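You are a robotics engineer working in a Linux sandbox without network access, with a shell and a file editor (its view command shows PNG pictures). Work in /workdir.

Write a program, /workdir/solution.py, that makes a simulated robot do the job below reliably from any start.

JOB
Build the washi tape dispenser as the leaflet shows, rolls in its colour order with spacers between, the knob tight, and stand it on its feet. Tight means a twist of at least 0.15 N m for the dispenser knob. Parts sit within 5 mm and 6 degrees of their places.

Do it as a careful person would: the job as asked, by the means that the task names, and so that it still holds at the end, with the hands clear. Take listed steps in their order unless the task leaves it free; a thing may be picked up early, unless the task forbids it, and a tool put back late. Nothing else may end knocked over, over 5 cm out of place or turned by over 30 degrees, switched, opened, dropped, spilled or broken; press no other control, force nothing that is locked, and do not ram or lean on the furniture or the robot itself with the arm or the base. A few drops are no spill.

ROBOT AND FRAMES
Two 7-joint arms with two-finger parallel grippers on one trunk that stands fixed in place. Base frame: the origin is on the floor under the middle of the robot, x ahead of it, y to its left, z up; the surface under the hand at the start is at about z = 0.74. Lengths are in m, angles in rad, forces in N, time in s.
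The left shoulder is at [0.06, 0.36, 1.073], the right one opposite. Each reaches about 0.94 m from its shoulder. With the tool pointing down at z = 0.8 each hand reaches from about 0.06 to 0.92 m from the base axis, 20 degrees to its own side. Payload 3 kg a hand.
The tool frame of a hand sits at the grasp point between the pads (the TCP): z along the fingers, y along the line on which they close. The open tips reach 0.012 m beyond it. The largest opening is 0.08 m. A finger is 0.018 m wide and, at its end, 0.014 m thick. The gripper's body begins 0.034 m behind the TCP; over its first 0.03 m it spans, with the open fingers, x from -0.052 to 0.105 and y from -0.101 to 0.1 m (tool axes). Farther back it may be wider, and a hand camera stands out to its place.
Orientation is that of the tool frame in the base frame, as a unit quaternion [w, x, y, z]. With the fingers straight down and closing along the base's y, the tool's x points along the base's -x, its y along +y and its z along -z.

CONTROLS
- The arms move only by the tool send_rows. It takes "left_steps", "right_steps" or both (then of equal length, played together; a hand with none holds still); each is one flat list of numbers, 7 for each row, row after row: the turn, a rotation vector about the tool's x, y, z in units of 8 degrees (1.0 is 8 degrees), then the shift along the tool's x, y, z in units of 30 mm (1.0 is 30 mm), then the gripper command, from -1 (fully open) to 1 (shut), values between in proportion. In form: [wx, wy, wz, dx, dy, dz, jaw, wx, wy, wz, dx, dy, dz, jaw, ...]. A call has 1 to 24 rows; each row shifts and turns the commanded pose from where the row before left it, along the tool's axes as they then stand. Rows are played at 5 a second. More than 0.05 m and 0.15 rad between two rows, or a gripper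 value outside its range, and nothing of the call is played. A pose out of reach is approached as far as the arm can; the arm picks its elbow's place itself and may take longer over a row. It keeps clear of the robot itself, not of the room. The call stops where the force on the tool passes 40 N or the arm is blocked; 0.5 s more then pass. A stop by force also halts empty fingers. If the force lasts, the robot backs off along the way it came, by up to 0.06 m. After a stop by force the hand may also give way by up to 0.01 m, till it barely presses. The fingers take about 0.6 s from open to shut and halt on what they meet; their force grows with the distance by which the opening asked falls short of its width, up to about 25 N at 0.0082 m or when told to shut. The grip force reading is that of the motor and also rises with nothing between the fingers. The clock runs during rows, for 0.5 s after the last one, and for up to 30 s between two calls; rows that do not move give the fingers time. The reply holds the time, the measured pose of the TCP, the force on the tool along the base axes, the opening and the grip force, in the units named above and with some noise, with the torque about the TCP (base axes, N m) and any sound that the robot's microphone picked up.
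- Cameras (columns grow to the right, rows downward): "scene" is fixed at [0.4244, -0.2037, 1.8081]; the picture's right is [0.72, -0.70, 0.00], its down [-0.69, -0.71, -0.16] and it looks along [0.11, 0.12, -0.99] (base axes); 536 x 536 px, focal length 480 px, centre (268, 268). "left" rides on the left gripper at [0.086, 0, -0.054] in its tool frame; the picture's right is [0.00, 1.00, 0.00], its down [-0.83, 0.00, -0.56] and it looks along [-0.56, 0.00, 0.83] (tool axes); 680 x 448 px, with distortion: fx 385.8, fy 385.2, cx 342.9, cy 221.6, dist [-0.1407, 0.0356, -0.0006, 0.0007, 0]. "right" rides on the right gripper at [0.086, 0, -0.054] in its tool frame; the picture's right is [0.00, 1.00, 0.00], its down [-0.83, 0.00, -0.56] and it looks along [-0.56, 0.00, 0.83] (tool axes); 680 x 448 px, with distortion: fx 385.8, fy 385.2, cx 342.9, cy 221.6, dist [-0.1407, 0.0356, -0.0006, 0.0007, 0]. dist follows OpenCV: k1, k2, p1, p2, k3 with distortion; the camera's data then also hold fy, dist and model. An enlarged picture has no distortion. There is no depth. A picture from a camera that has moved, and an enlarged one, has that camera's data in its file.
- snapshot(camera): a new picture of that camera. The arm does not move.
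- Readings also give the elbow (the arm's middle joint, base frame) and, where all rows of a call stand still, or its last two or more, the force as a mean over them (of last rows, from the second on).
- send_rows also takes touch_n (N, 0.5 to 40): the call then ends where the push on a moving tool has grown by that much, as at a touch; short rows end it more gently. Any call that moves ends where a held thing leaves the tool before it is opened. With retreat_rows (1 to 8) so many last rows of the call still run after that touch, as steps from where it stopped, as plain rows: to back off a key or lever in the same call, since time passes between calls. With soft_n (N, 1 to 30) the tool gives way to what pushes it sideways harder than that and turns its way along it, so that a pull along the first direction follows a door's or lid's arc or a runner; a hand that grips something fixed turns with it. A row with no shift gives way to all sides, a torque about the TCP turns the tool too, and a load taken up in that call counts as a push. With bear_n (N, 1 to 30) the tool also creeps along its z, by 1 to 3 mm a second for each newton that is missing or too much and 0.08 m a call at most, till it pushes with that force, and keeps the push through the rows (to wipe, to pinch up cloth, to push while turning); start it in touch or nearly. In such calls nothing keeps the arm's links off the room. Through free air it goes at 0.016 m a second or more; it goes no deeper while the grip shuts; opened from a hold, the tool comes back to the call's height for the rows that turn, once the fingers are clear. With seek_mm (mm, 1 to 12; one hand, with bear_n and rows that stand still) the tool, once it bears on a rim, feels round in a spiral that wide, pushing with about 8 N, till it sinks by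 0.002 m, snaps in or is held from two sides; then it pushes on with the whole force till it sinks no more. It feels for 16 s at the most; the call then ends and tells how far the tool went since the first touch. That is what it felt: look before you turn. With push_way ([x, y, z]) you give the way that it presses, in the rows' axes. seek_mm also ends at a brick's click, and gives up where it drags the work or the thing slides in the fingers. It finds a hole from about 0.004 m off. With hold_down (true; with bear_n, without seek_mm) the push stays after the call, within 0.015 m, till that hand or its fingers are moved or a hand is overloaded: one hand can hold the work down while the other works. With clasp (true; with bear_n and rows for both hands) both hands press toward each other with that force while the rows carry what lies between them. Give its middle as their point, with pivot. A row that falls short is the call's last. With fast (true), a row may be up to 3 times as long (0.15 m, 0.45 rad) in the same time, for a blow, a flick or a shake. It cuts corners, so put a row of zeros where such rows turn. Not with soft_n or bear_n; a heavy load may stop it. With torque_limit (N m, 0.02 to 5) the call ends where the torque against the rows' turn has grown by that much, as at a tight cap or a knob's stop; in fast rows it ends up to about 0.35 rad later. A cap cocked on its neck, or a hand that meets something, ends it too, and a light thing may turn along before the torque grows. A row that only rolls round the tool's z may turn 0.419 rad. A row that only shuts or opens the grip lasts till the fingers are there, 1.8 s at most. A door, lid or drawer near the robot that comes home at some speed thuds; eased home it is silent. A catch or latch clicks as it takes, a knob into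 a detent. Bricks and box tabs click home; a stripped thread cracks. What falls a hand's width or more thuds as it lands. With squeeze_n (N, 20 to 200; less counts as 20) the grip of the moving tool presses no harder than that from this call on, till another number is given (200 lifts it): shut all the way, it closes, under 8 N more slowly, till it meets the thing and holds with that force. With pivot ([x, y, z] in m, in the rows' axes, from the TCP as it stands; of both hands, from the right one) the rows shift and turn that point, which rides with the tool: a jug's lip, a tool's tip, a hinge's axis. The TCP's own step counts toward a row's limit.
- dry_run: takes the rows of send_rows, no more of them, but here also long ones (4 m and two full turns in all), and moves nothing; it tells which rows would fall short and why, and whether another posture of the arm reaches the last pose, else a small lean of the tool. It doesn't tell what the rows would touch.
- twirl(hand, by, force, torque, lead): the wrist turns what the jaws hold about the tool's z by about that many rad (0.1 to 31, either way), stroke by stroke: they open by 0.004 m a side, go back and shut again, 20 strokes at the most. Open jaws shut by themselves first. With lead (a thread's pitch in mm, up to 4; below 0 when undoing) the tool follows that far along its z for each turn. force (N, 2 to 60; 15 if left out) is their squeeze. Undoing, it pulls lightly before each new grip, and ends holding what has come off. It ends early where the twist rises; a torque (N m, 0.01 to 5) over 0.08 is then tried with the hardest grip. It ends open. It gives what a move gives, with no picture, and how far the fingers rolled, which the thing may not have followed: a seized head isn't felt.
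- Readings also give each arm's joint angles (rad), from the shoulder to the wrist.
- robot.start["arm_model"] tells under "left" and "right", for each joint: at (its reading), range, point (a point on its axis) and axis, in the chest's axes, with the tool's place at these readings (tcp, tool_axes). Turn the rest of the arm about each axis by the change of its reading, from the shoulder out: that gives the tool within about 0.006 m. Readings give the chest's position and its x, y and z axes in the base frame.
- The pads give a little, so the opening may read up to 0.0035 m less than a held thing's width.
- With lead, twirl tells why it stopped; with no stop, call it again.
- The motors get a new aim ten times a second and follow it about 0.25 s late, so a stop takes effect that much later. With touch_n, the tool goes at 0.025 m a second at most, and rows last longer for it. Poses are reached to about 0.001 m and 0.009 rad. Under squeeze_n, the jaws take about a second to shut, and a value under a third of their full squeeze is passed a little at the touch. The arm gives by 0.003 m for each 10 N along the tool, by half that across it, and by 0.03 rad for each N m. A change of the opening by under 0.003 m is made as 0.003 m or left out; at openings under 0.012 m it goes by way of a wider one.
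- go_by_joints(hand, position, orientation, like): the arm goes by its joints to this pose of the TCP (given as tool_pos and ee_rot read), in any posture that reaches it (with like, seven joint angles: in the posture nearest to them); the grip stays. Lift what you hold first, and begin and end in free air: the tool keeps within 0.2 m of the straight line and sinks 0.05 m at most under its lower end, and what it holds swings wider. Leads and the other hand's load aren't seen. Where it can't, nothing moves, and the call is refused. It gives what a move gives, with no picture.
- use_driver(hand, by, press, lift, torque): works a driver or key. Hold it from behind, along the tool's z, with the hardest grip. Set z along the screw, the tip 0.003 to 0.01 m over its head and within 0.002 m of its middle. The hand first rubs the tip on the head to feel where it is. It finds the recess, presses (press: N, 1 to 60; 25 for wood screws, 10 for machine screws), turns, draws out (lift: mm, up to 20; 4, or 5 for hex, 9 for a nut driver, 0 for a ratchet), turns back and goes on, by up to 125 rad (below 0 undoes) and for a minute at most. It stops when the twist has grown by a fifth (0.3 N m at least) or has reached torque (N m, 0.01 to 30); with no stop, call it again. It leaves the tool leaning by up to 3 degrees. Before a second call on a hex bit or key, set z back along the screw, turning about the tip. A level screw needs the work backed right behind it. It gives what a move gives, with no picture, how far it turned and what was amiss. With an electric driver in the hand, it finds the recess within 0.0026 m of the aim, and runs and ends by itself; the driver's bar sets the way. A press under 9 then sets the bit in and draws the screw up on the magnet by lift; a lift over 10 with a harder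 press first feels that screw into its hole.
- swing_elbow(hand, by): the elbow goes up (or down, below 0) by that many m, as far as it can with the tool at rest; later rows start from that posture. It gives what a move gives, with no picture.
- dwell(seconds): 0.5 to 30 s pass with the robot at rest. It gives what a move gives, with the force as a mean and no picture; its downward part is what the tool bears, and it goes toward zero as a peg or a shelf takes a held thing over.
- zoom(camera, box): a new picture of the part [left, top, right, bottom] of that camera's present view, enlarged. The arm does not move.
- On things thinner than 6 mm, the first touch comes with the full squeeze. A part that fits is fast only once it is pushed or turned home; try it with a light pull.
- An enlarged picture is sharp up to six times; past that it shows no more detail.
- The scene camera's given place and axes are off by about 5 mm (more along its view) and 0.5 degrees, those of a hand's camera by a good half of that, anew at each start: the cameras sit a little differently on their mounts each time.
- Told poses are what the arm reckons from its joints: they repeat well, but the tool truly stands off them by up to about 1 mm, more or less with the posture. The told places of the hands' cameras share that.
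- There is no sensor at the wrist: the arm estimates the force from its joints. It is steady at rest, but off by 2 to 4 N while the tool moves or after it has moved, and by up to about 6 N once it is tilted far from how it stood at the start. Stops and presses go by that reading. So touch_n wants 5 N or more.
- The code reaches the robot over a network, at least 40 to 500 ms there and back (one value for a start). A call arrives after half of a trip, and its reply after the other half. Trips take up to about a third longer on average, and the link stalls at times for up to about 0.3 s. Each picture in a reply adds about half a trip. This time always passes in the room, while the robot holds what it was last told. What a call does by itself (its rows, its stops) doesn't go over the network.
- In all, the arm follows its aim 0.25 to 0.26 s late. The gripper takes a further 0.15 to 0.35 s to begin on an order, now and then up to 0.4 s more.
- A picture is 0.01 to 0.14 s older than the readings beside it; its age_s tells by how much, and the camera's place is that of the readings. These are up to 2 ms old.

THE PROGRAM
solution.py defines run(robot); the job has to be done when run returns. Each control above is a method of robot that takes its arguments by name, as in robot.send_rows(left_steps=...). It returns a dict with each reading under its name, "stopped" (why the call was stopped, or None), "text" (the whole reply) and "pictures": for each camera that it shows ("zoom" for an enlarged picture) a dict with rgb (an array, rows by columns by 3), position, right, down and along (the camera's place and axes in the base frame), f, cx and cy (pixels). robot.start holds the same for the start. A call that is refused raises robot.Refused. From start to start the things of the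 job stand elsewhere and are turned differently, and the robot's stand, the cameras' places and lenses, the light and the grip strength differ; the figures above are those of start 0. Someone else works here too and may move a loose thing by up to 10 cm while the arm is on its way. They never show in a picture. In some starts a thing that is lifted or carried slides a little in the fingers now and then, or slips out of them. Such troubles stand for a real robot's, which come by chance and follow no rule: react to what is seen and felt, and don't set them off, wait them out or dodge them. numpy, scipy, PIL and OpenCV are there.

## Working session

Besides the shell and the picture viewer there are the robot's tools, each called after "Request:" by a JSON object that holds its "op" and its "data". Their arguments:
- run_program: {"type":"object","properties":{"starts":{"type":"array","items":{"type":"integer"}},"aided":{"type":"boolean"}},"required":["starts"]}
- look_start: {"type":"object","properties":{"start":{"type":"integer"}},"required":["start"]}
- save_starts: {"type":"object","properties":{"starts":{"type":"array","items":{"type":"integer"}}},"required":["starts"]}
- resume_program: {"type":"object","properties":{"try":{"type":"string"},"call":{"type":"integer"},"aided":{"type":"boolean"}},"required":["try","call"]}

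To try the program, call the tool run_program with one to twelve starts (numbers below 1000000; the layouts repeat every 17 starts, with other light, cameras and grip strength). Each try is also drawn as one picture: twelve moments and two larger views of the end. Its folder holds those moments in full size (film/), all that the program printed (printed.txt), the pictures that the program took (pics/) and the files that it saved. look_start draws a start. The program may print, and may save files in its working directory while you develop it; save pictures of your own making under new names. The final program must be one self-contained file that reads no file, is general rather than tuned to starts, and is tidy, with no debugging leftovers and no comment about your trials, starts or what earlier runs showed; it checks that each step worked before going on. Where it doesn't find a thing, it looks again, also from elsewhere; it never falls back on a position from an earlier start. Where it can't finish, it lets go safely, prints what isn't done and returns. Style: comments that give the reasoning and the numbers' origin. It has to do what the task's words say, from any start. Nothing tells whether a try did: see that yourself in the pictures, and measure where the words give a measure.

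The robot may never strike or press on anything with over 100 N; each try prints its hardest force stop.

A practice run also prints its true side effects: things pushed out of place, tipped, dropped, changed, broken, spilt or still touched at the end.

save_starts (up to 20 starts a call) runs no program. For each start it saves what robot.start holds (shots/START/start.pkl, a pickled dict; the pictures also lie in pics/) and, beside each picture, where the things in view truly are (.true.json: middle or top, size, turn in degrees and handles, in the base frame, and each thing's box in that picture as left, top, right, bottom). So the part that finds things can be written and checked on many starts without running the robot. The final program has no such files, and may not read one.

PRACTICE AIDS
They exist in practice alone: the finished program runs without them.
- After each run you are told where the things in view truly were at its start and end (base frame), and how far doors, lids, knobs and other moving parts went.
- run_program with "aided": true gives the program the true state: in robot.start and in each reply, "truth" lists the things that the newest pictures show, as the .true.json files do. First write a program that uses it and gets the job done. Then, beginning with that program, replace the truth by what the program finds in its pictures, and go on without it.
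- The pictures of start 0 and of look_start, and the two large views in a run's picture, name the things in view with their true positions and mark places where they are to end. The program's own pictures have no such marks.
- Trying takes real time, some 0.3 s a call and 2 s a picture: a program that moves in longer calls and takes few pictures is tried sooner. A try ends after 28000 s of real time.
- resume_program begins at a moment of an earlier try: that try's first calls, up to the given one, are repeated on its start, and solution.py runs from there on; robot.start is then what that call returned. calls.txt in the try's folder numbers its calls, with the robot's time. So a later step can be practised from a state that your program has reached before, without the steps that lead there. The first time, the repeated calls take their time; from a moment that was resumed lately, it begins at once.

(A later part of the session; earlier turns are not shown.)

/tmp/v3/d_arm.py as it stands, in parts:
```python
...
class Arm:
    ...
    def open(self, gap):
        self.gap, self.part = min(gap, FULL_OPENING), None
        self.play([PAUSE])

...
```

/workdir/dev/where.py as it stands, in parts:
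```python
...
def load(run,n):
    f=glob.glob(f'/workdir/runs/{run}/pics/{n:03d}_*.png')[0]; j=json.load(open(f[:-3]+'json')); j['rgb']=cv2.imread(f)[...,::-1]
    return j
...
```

Request:
{"op": "run_program", "data": {"starts": [158,141,151,150], "aided": true}}

```text
start 158: the program ran to its end; ended at 426 s after 321 calls; force stops 0; side effects: none; picture: runs/042_start158/film.png
truly, at the start (base frame, m): dispenser axle middle [0.863, -0.094, 0.808], turned 25.0 degrees; pink washi roll middle [0.766, 0.222, 0.751], turned -95.0 degrees; spacer disc middle [0.707, -0.24, 0.753], turned -90.0 degrees; orange washi roll middle [0.692, 0.308, 0.751], turned -95.0 degrees; spacer disc middle [0.707, -0.32, 0.753], turned -90.0 degrees; yellow washi roll middle [0.76, 0.143, 0.751], turned -95.0 degrees; spacer disc middle [0.708, -0.4, 0.753], turned -90.0 degrees; green washi roll middle [0.68, 0.149, 0.751], turned -95.0 degrees; spacer disc middle [0.787, -0.24, 0.753], turned -90.0 degrees; blue washi roll middle [0.772, 0.302, 0.751], turned -95.0 degrees; spacer disc middle [0.787, -0.32, 0.753], turned -90.0 degrees; purple washi roll middle [0.686, 0.229, 0.751], turned -95.0 degrees; tape rail middle [0.852, 0.266, 0.809], turned -95.0 degrees; dispenser side middle [0.869, -0.314, 0.756], turned -180.0 degrees; dispenser knob middle [0.844, 0.171, 0.753], turned -95.0 degrees; green spacer tray middle [0.789, -0.32, 0.746], turned -90.0 degrees
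truly, at the end (base frame, m): dispenser axle middle [0.863, -0.094, 0.808], turned 25.0 degrees; pink washi roll middle [0.766, 0.222, 0.751], turned -95.0 degrees; spacer disc middle [0.707, -0.24, 0.753], turned -90.0 degrees; orange washi roll middle [0.692, 0.308, 0.751], turned -95.0 degrees; spacer disc middle [0.707, -0.32, 0.753], turned -90.0 degrees; yellow washi roll middle [0.76, 0.143, 0.751], turned -95.0 degrees; spacer disc middle [0.708, -0.4, 0.753], turned -90.0 degrees; green washi roll middle [0.68, 0.149, 0.751], turned -95.0 degrees; spacer disc middle [0.787, -0.24, 0.753], turned -90.0 degrees; blue washi roll middle [0.772, 0.302, 0.751], turned -95.0 degrees; spacer disc middle [0.787, -0.32, 0.753], turned -90.0 degrees; purple washi roll middle [0.686, 0.229, 0.751], turned -95.0 degrees; tape rail middle [0.852, 0.266, 0.809], turned -95.0 degrees; dispenser side middle [0.869, -0.314, 0.756], turned -180.0 degrees; dispenser knob middle [0.844, 0.171, 0.753], turned -95.0 degrees; green spacer tray middle [0.789, -0.32, 0.746], turned -90.0 degrees

start 141: the program crashed; ended at 137 s after 128 calls; force stops 0; side effects: none; picture: runs/042_start141/film.png
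truly, at the start (base frame, m): dispenser axle middle [0.863, -0.094, 0.808], turned 25.0 degrees; pink washi roll middle [0.766, 0.222, 0.751], turned -95.0 degrees; spacer disc middle [0.707, -0.24, 0.753], turned -90.0 degrees; orange washi roll middle [0.692, 0.308, 0.751], turned -95.0 degrees; spacer disc middle [0.707, -0.32, 0.753], turned -90.0 degrees; yellow washi roll middle [0.76, 0.143, 0.751], turned -95.0 degrees; spacer disc middle [0.708, -0.4, 0.753], turned -90.0 degrees; green washi roll middle [0.68, 0.149, 0.751], turned -95.0 degrees; spacer disc middle [0.787, -0.24, 0.753], turned -90.0 degrees; blue washi roll middle [0.772, 0.302, 0.751], turned -95.0 degrees; spacer disc middle [0.787, -0.32, 0.753], turned -90.0 degrees; purple washi roll middle [0.686, 0.229, 0.751], turned -95.0 degrees; tape rail middle [0.852, 0.266, 0.809], turned -95.0 degrees; dispenser side middle [0.869, -0.314, 0.756], turned -180.0 degrees; dispenser knob middle [0.844, 0.171, 0.753], turned -95.0 degrees; green spacer tray middle [0.789, -0.32, 0.746], turned -90.0 degrees
truly, at the end (base frame, m): dispenser axle middle [0.863, -0.094, 0.808], turned 25.0 degrees; pink washi roll middle [0.766, 0.222, 0.751], turned -95.0 degrees; spacer disc middle [0.707, -0.24, 0.753], turned -90.0 degrees; orange washi roll middle [0.692, 0.308, 0.751], turned -95.0 degrees; spacer disc middle [0.707, -0.32, 0.753], turned -90.0 degrees; yellow washi roll middle [0.76, 0.143, 0.751], turned -95.0 degrees; spacer disc middle [0.708, -0.4, 0.753], turned -90.0 degrees; green washi roll middle [0.68, 0.149, 0.751], turned -95.0 degrees; spacer disc middle [0.787, -0.24, 0.753], turned -90.0 degrees; blue washi roll middle [0.772, 0.302, 0.751], turned -95.0 degrees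; spacer disc middle [0.787, -0.32, 0.753], turned -90.0 degrees; purple washi roll middle [0.686, 0.229, 0.751], turned -95.0 degrees; tape rail middle [0.852, 0.266, 0.809], turned -95.0 degrees; dispenser side middle [0.869, -0.314, 0.756], turned -180.0 degrees; dispenser knob middle [0.844, 0.171, 0.753], turned -95.0 degrees; green spacer tray middle [0.789, -0.32, 0.746], turned -90.0 degrees
Traceback (most recent call last):
  File "solution.py", line 2032, in run
    arm.travel(frame(UP * 0.033 + 0.03 * level(heading)) @ base)
    ~~~~~~~~~~^^^^^^^^^^^^^^^^^^^^^^^^^^^^^^^^^^^^^^^^^^^^^^^^^^
  File "solution.py", line 835, in travel
    raise Retry("the arm was stopped on its way")
<run_path>.Retry: the arm was stopped on its way

start 151: the program ran to its end; ended at 419 s after 338 calls; force stops 0; side effects: none; picture: runs/042_start151/film.png
truly, at the start (base frame, m): dispenser axle middle [0.735, 0.135, 0.808], turned 148.0 degrees; pink washi roll middle [0.767, 0.371, 0.751], turned -92.0 degrees; spacer disc middle [0.714, -0.087, 0.753], turned -93.0 degrees; orange washi roll middle [0.691, 0.454, 0.751], turned -92.0 degrees; spacer disc middle [0.71, -0.167, 0.753], turned -93.0 degrees; yellow washi roll middle [0.764, 0.291, 0.751], turned -92.0 degrees; spacer disc middle [0.706, -0.247, 0.753], turned -93.0 degrees; green washi roll middle [0.684, 0.294, 0.751], turned -92.0 degrees; spacer disc middle [0.794, -0.091, 0.753], turned -93.0 degrees; blue washi roll middle [0.771, 0.451, 0.751], turned -92.0 degrees; spacer disc middle [0.79, -0.171, 0.753], turned -93.0 degrees; purple washi roll middle [0.687, 0.374, 0.751], turned -92.0 degrees; tape rail middle [0.851, 0.418, 0.809], turned -92.0 degrees; dispenser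 side middle [0.872, -0.17, 0.756], turned 177.0 degrees; dispenser knob middle [0.848, 0.323, 0.753], turned -92.0 degrees; grey tape tray middle [0.769, 0.371, 0.757], turned -92.0 degrees
truly, at the end (base frame, m): dispenser axle middle [0.735, 0.135, 0.808], turned 148.0 degrees; pink washi roll middle [0.767, 0.371, 0.751], turned -92.0 degrees; spacer disc middle [0.714, -0.087, 0.753], turned -93.0 degrees; orange washi roll middle [0.691, 0.454, 0.751], turned -92.0 degrees; spacer disc middle [0.71, -0.167, 0.753], turned -93.0 degrees; yellow washi roll middle [0.764, 0.291, 0.751], turned -92.0 degrees; spacer disc middle [0.706, -0.247, 0.753], turned -93.0 degrees; green washi roll middle [0.684, 0.294, 0.751], turned -92.0 degrees; spacer disc middle [0.794, -0.091, 0.753], turned -93.0 degrees; blue washi roll middle [0.771, 0.451, 0.751], turned -92.0 degrees; spacer disc middle [0.79, -0.171, 0.753], turned -93.0 degrees; purple washi roll middle [0.687, 0.374, 0.751], turned -92.0 degrees; tape rail middle [0.851, 0.418, 0.809], turned -92.0 degrees; dispenser side middle [0.872, -0.17, 0.756], turned 177.0 degrees; dispenser knob middle [0.848, 0.323, 0.753], turned -92.0 degrees; green spacer tray middle [0.792, -0.171, 0.746], turned -93.0 degrees

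start 150: the program ran to its end; ended at 441 s after 329 calls; force stops 0; side effects: none; picture: runs/042_start150/film.png
truly, at the start (base frame, m): dispenser axle middle [0.838, -0.109, 0.808], turned -24.0 degrees; pink washi roll middle [0.735, 0.236, 0.751], turned -95.0 degrees; spacer disc middle [0.671, -0.248, 0.753], turned -91.0 degrees; orange washi roll middle [0.662, 0.322, 0.751], turned -95.0 degrees; spacer disc middle [0.67, -0.328, 0.753], turned -91.0 degrees; yellow washi roll middle [0.729, 0.156, 0.751], turned -95.0 degrees; spacer disc middle [0.668, -0.408, 0.753], turned -91.0 degrees; green washi roll middle [0.649, 0.163, 0.751], turned -95.0 degrees; spacer disc middle [0.751, -0.25, 0.753], turned -91.0 degrees; blue washi roll middle [0.742, 0.316, 0.751], turned -95.0 degrees; spacer disc middle [0.75, -0.33, 0.753], turned -91.0 degrees; purple washi roll middle [0.656, 0.243, 0.751], turned -95.0 degrees; tape rail middle [0.821, 0.279, 0.809], turned -95.0 degrees; dispenser side middle [0.832, -0.326, 0.756], turned 179.0 degrees; dispenser knob middle [0.813, 0.184, 0.753], turned -95.0 degrees; green spacer tray middle [0.752, -0.33, 0.746], turned -91.0 degrees
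truly, at the end (base frame, m): dispenser axle middle [0.838, -0.109, 0.808], turned -24.0 degrees; pink washi roll middle [0.735, 0.236, 0.751], turned -95.0 degrees; spacer disc middle [0.671, -0.248, 0.753], turned -91.0 degrees; orange washi roll middle [0.662, 0.322, 0.751], turned -95.0 degrees; spacer disc middle [0.67, -0.328, 0.753], turned -91.0 degrees; yellow washi roll middle [0.729, 0.156, 0.751], turned -95.0 degrees; green washi roll middle [0.649, 0.163, 0.751], turned -95.0 degrees; blue washi roll middle [0.742, 0.316, 0.751], turned -95.0 degrees; purple washi roll middle [0.656, 0.243, 0.751], turned -95.0 degrees; tape rail middle [0.821, 0.279, 0.809], turned -95.0 degrees; dispenser knob middle [0.813, 0.184, 0.753], turned -95.0 degrees; grey tape tray middle [0.737, 0.236, 0.757], turned -95.0 degrees; dispenser leaflet middle [1.051, -0.035, 0.873], turned -96.0 degrees; green spacer tray middle [0.752, -0.33, 0.746], turned -91.0 degrees
```

```bash
cd /workdir && cp keep/final_040.py solution.py && ls runs | tail -8 && cat dev/lag_test.py && cat mk.sh
```

```text
041_start141
041_start150
041_start151
041_start158
042_start141
042_start150
042_start151
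042_start158

# ---- dev experiment: error at the end of a short descent, for several ways of correcting
def _err(arm, goal, point): return point - apply(arm.tool @ inverse(goal), point)
def _A(arm, goal, point):
    for n, share in enumerate((0.7, 0.5, 0.5, 0.3, 0.3, 0.3)):
        e = _err(arm, goal, point)
        if np.hypot(*e[:2]) < 0.35 * MM: return n
        arm.move(frame(e * share) @ arm.aim)
    return 6
def _D(side, up, shares=(1, 0.7, 0.7, 0.5)):
    def f(arm, goal, point):
        for n, share in enumerate((None,) + shares):
            e = _err(arm, goal, point)
            if share and np.hypot(*e[:2]) < 0.3 * MM: return n
            aim = frame(e * (share or 0)) @ arm.aim
            arm.move(aim @ frame([0, side, -up]), aim, step=0.005)
        return n + 1
    return f
def _N(arm, goal, point): return 0
def run(robot):
    import random
    rnd = np.random.default_rng(int(abs(robot.start["pictures"]["left"]["rgb"].sum())) % 1000)
    arms = [Arm(robot, s) for s in ("left", "right")]
    arm, other = arms if rnd.random() < 0.75 else arms[::-1]
    other.travel(frame([0.55, 0.4 * other.outward, 1.0], pointing_down(0)))
    log = []
    for trial in range(13):
        place = np.array([rnd.uniform(0.57, 0.72), rnd.uniform(-0.11, 0.1) * arm.outward, 0.935])
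        heading = arm.azimuth(place) + rnd.choice([0, 0, 25 * DEG])
        base = frame(place, pointing_down(heading, rnd.choice([0, 7 * DEG])))
        for name, f in (("A", _A), ("D34", _D(3 * MM, 4 * MM)), ("D04", _D(0, 4 * MM)), ("N", _N)):
            arm.travel(frame(UP * 0.033 + 0.03 * level(heading)) @ base)
            arm.move(base, step=0.02)
            goal = frame(rnd.normal(0, 0.4 * MM, 3)) @ base @ nudge([0, 0, 0, *rnd.normal(0, 0.004, 2), 0])
            point = goal[:3, 3] - UP * 0.015
            arm.move(goal)
            n = f(arm, goal, point); before = _err(arm, goal, point); wind = (arm.aim - arm.tool)[:3, 3]
            arm.feel(raised(arm.aim, -4 * MM), 1.5 * MM)
            after = _err(arm, raised(goal, -4 * MM), point - UP * 4 * MM)
            log.append((name, n, before, after, wind, heading, arm.side)); _pickle.dump(log, open("lag.pkl", "wb"))
    arm.rise()
#!/bin/bash
# mk.sh final | mk.sh [try call]
cd /workdir
if [ "$1" = final ]; then cat src/[a-y]_*.py > solution.py
else cat src/[a-z]_*.py > solution.py; [ -n "$1" ] && echo "REPLAY = ('$1', $2)" >> solution.py; fi
python -c "import ast;ast.parse(open('solution.py').read())" && wc -l solution.py
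```

```bash
cd /workdir && cat src/d_arm.py
```

```text
# -------------------------------------------------------------------------------------- arms

ROW_TURN, ROW_SHIFT, FULL_OPENING = 8 * DEG, 0.03, 0.08  # units of send_rows
FINGERTIP = 12 * MM  # beyond the grasp point
CLEAR = TABLE + 0.19  # grasp point in transit: a held roll passes 40 mm over the axle's stud
STRIDE, PAUSE = 0.035, np.zeros(6)  # the longest row, and one that stands still
TOUCH = 10.0  # N; the force estimate is off by up to 6 N
CAMERA = np.array([86.25, 0, -54.5]) * MM  # its told place on the tool, from the pictures' data


def picture_axes(picture):
    """The camera's axes, made exactly square again after their rounding."""
    axes = np.array([picture["right"], picture["down"], picture["along"]]).T
    return Rotation.from_matrix(axes).as_matrix()


class Arm:
    """One arm with its gripper and camera. tool is the measured pose, aim the commanded one."""

    def __init__(self, robot, side):
        self.robot, self.side = robot, side
        self.outward = 1 if side == "left" else -1
        model = robot.start["arm_model"][side]
        self.shoulder = np.add(robot.start["chest position"], model["point"][0])
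        self.note(robot.start)
        self.aim, self.gap = self.tool.copy(), FULL_OPENING
        self.lens = robot.start["pictures"][side]
        self.mount = self.told_mount = frame(CAMERA, self.tool[:3, :3].T @ picture_axes(self.lens))
        # Pictures and readings of the tool disagree by a steady millimetre in the base frame.
        self.bias = self.lens["position"] - apply(self.tool, CAMERA)
        # The near-white tablecloth fills the brighter part of the picture above the fingers.
        pixels = self.lens["rgb"][:300].reshape(-1, 3).astype(float)
        brightness = pixels.sum(1)
        self.gains = 200 / np.median(pixels[brightness >= np.percentile(brightness, 70)], axis=0)
        self.first_view = self.view(self.lens)
        self.part, self.held = None, None  # what the fingers hold, and its pose in the tool frame
        self.rest = None  # the pose in which that can be put down again

    def note(self, reply):
        w, x, y, z = reply[self.side + "_ee_rot"]
        axes = Rotation.from_quat([x, y, z, w]).as_matrix()
        self.tool = frame(reply[self.side + "_tool_pos"], axes)
        self.opening = reply[self.side + "_opening"]
        self.push = reply[self.side + "_ft_force"][2]
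        self.wrist = reply[self.side + "_joint angles"][6]

    # Reach

    def azimuth(self, point):
        return bearing(point - self.shoulder)

    def spare_reach(self, tool):
        """By how much the wrist stays within the stretched arm (lengths from arm_model)."""
        flange = tool[:3, 3] - 0.207 * tool[:3, 2] - self.shoulder
        along = flange @ tool[:3, 2]
        return 0.719 - np.hypot(along, np.linalg.norm(flange - along * tool[:3, 2]) - 0.088)

    def spare_reach_over(self, point):
        return self.spare_reach(frame(point, pointing_down(0)))

    def twist(self, tool):
        """The heading against the line from the shoulder. It is about the angle of the last
        joint, whose range is -209 to 119 deg."""
        twist = wrap(heading_of(tool) - self.azimuth(tool[:3, 3])) * self.outward
        return wrap(twist + 45 * DEG) - 45 * DEG

    def spin_to(self, goal):
        """The turn about the vertical on the way to a goal; the short way round might lead
        through the wrist's stop."""
        twist = self.wrist + wrap(self.twist(self.aim) - self.wrist)
        swing = wrap(self.azimuth(goal[:3, 3]) - self.azimuth(self.aim[:3, 3]))
        return swing + (self.twist(goal) - twist) * self.outward

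    def can_take(self, tool):
        return self.spare_reach(tool) > 4 * MM and -195 * DEG < self.twist(tool) < 116 * DEG

    def leaning(self, point, heading):
        """The tool pointing down at a point, leaning outward no more than the reach demands."""
        outward = level(self.azimuth(point))
        for lean in np.arange(0, 26) * DEG:
            tool = frame(point, rotation_by(np.cross(outward, UP) * lean) @ pointing_down(heading))
            if self.spare_reach(tool) > 14 * MM:
                break
        return tool

    def looking_at(self, point, distance, heading, roll=0.0):
        """The tool pose that puts a point in the middle of the picture."""
        axes = pointing_down(heading, roll=roll)
        return frame(point - axes @ apply(self.mount, [0, 0, distance]), axes)

    # Motion

    @staticmethod
    def rows(start, goal, step, spin=0.0):
        """Rows along a straight line, of which spin is a turn about the vertical."""
        shift = goal[:3, 3] - start[:3, 3]
        tilt = rotation_vector(start[:3, :3].T @ rotation_by(-UP * spin) @ goal[:3, :3])
        count = max(np.linalg.norm(shift) / step, (abs(spin) + np.linalg.norm(tilt)) / 0.14, 1)
        poses = [frame(start[:3, 3] + shift * share,
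                       rotation_by(UP * spin * share) @ start[:3, :3] @ rotation_by(tilt * share))
                 for share in np.linspace(0, 1, int(np.ceil(count)) + 1)]
        return [offset(a, b) for a, b in zip(poses, poses[1:])]

    def play(self, rows, **options):
        """Plays rows of shifts (m) and turns (rad). Returns whether nothing stopped them."""
        jaw = 1 - 2 * self.gap / FULL_OPENING
        for first in range(0, len(rows), 24):
            batch = rows[first:first + 24]
            steps = [float(value) for row in batch
                     for value in (*row[3:] / ROW_TURN, *row[:3] / ROW_SHIFT, jaw)]
            reply = self.robot.send_rows(**{self.side + "_steps": steps}, **options)
            self.note(reply)
            if reply["stopped"] or "out of reach" in reply["text"]:
                on_line = "row's line" in reply["text"]
                self.aim = self.as_far_as_got(batch) if on_line else self.tool.copy()
                return False
            for row in batch:
                self.aim = self.aim @ nudge(row)
        return True

    def as_far_as_got(self, rows):
        """The pose on the rows' way that is nearest to the tool; a touch leaves the aim there."""
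        start, way = self.aim, []
        for row in rows:
            way += [start @ nudge(row * share) for share in np.linspace(0, 1, 20)]
            start = way[-1]
        return min(way, key=lambda pose: discrepancy(pose, self.tool))

    def move(self, *poses, step=STRIDE, **options):
        """Goes through the poses in straight lines. Returns whether nothing stopped it."""
        rows = []
        for start, goal in zip((self.aim, *poses), poses):
            # The arm lags by a row, so it would cut a corner without a pause.
            rows += [PAUSE] * bool(rows) + self.rows(start, goal, step)
        return self.play(rows, **options)

    def travel(self, goal):
        """Up to a clear height, across and down to the goal."""
        start, end = (raised(pose, max(0, self.clear_height() - pose[2, 3]))
                      for pose in (self.aim, goal))
        rows = self.rows(start, end, STRIDE, self.spin_to(goal))
        if start[2, 3] > self.aim[2, 3]:
            rows = self.rows(self.aim, start, STRIDE) + [PAUSE] + rows
        if end[2, 3] > goal[2, 3]:
            rows += [PAUSE] + self.rows(end, goal, STRIDE)
        if not self.play(rows):
            raise Retry("the arm was stopped on its way")
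        # Rows are relative, so errors in the aim would add up. What the tool is off by in free
        # air is such an error, plus about 0.5 mm of friction in the joints.
        if discrepancy(self.tool, goal) > 4 * MM:
            self.aim = self.tool.copy()
            self.move(goal)
        else:
            self.aim = self.aim @ nudge(offset(self.aim, self.tool) / 2)

    def clear_height(self):
        """The height at which the hand and what it holds pass 20 mm over the axle's stud."""
        overhang = apply(self.held, self.part.shape.cloud)[:, 2].max() if self.part else 0
        return max(CLEAR, TABLE + AXLE_HEIGHT + 0.02 + overhang)

    def rise(self):
        if self.aim[2, 3] < self.clear_height():
            self.move(raised(self.aim, self.clear_height() - self.aim[2, 3]), step=0.02)

    def feel(self, goal, step=4 * MM):
        """Moves slowly and stops at a touch. Returns whether the goal was reached."""
        return self.move(goal, step=step, touch_n=TOUCH)

    def correct(self, goal, point, tolerance):
        """Takes out the arm's lag of up to 1 mm at a point that rides with the tool. Small steps
        overshoot as the joints break loose, so each one takes out only a share."""
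        for share in (0.7, 0.5, 0.5, 0.3, 0.3, 0.3):
            error = point - apply(self.tool @ inverse(goal), point)
            if np.hypot(*error[:2]) < tolerance:
                break
            self.move(frame(error * share) @ self.aim)

    def open(self, gap):
        self.gap, self.part = min(gap, FULL_OPENING), None
        self.play([PAUSE])

    def close(self, width, force=20):
        """Shuts the fingers. Returns whether they met something of about this width."""
        self.gap = 0.0
        if not self.play([PAUSE], squeeze_n=force):  # tips that scrape the ground trip the stop
            self.play([offset(self.aim, raised(self.aim, 0.5 * MM))] + [PAUSE] * 8)
        return self.grips(width)

    def grips(self, width):
        return -4 * MM < self.opening - width < 2.5 * MM  # the pads give by up to 3.5 mm

    # Camera

    def fingers(self):
        """Both fingers with their poses in the tool frame: blocks that widen toward the hand."""
        half = self.opening / 2 / MM
        finger = Solid([(half, -34), (half + 60, -34), (half + 15, 12), (half, 12)], -12, 12)
        return [([finger], frame(rotation=np.array([[0, 0, side], [side, 0, 0], [0, 1, 0]])))
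                for side in (1, -1)]

    def view(self, picture):
        # The arm drifts by some tenths of a millimetre at rest, so the picture's data go first.
        camera = frame(picture["position"] - self.bias, picture_axes(picture))
        tool = camera @ inverse(self.told_mount)
        blockers = [(solids, tool @ pose) for solids, pose in self.fingers()]
        return View(picture, tool, self.mount, self.gains, blockers)

    def look(self, points=None, margin=15 * MM):
        """A picture, enlarged on the given points if that gains detail."""
        if points is not None:
            camera = self.tool @ self.mount
            pixels = project(self.lens, camera, points)
            extent = np.array(self.lens["rgb"].shape[1::-1])
            border = margin * self.lens["f"] / np.linalg.norm(points.mean(0) - camera[:3, 3])
            low, high = np.clip([pixels.min(0) - border, pixels.max(0) + border], 0, extent)
            size = max(*(high - low) / extent, 0.25) * extent
            if size[0] < 0.9 * extent[0]:
                corner = np.clip((low + high - size) / 2, 0, extent - size)
                box = [int(value) for value in (*corner, *corner + size)]
                return self.view(self.robot.zoom(camera=self.side, box=box)["pictures"]["zoom"])
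        return self.view(self.robot.snapshot(camera=self.side)["pictures"][self.side])

    def calibrate(self, sightings, middles):
        """Finds the camera's true mount from rings seen from several sides, and returns the
        error that is left. Each sighting holds the tool's pose and, by their indices, the rings'
        middles in the camera's frame. middles are the rings' rough places, at their known heights.
        """
        # The mount is off by about 3 mm and 5 mrad, each told pose by 0.3 mm and 1.2 mrad.
        spreads = np.repeat([[3, 5]] + [[0.3, 1.2]] * len(sightings), 3, axis=1) * MM

        def errors(values):
            mount, *slips = map(nudge, values[:spreads.size].reshape(-1, 6) * spreads)
            places = middles + values[spreads.size:].reshape(-1, 2) @ np.eye(2, 3) * MM
            for (tool, rings), slip in zip(sightings, slips):
                expected = apply(inverse(tool @ slip @ self.told_mount @ mount), places)
                for index, seen in rings.items():  # only its direction is exact, to about 0.08 mm
                    yield from (expected[index] - seen * expected[index, 2] / seen[2])[:2]

        def residuals(values):
            return np.r_[np.fromiter(errors(values), float) / (0.08 * MM), values[:spreads.size]]

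        values = np.zeros(spreads.size + 2 * len(middles))
        for loss in ("soft_l1", "cauchy"):
            values = least_squares(residuals, values, loss=loss, f_scale=2.0).x
        self.mount = self.told_mount @ nudge(values[:6] * spreads[0])
        return np.median([abs(error) for error in errors(values)])
```

```bash
cd /workdir && cat > /tmp/an42.py <<'E'
import pickle, glob, numpy as np
L=[]
for f in glob.glob('runs/042_*/lag.pkl'): L+=pickle.load(open(f,'rb'))
for v in ("A","D34","D04","N"):
    r=[x for x in L if x[0]==v]
    b=np.array([np.hypot(*x[2][:2]) for x in r])*1e3; a=np.array([np.hypot(*x[3][:2]) for x in r])*1e3; w=np.array([np.hypot(*x[4][:2]) for x in r])*1e3
    print(v,len(r),'steps',np.mean([x[1] for x in r]).round(2),'before',np.percentile(b,[50,90,100]).round(2),'after',np.percentile(a,[50,75,90,100]).round(2),'wind',np.percentile(w,[50,90,100]).round(2))
E
python /tmp/an42.py
```

```text
A 44 steps 2.82 before [0.26 0.57 0.95] after [0.37 0.5  0.6  0.74] wind [0.46 0.88 1.3 ]
D34 44 steps 3.11 before [0.26 0.4  0.68] after [0.35 0.44 0.58 0.89] wind [0.31 0.61 0.96]
D04 44 steps 3.32 before [0.24 0.5  0.75] after [0.28 0.38 0.51 0.67] wind [0.35 0.84 1.32]
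N 44 steps 0.0 before [0.51 0.98 1.29] after [0.48 0.72 0.87 1.03] wind [0.52 0.96 1.24]
```

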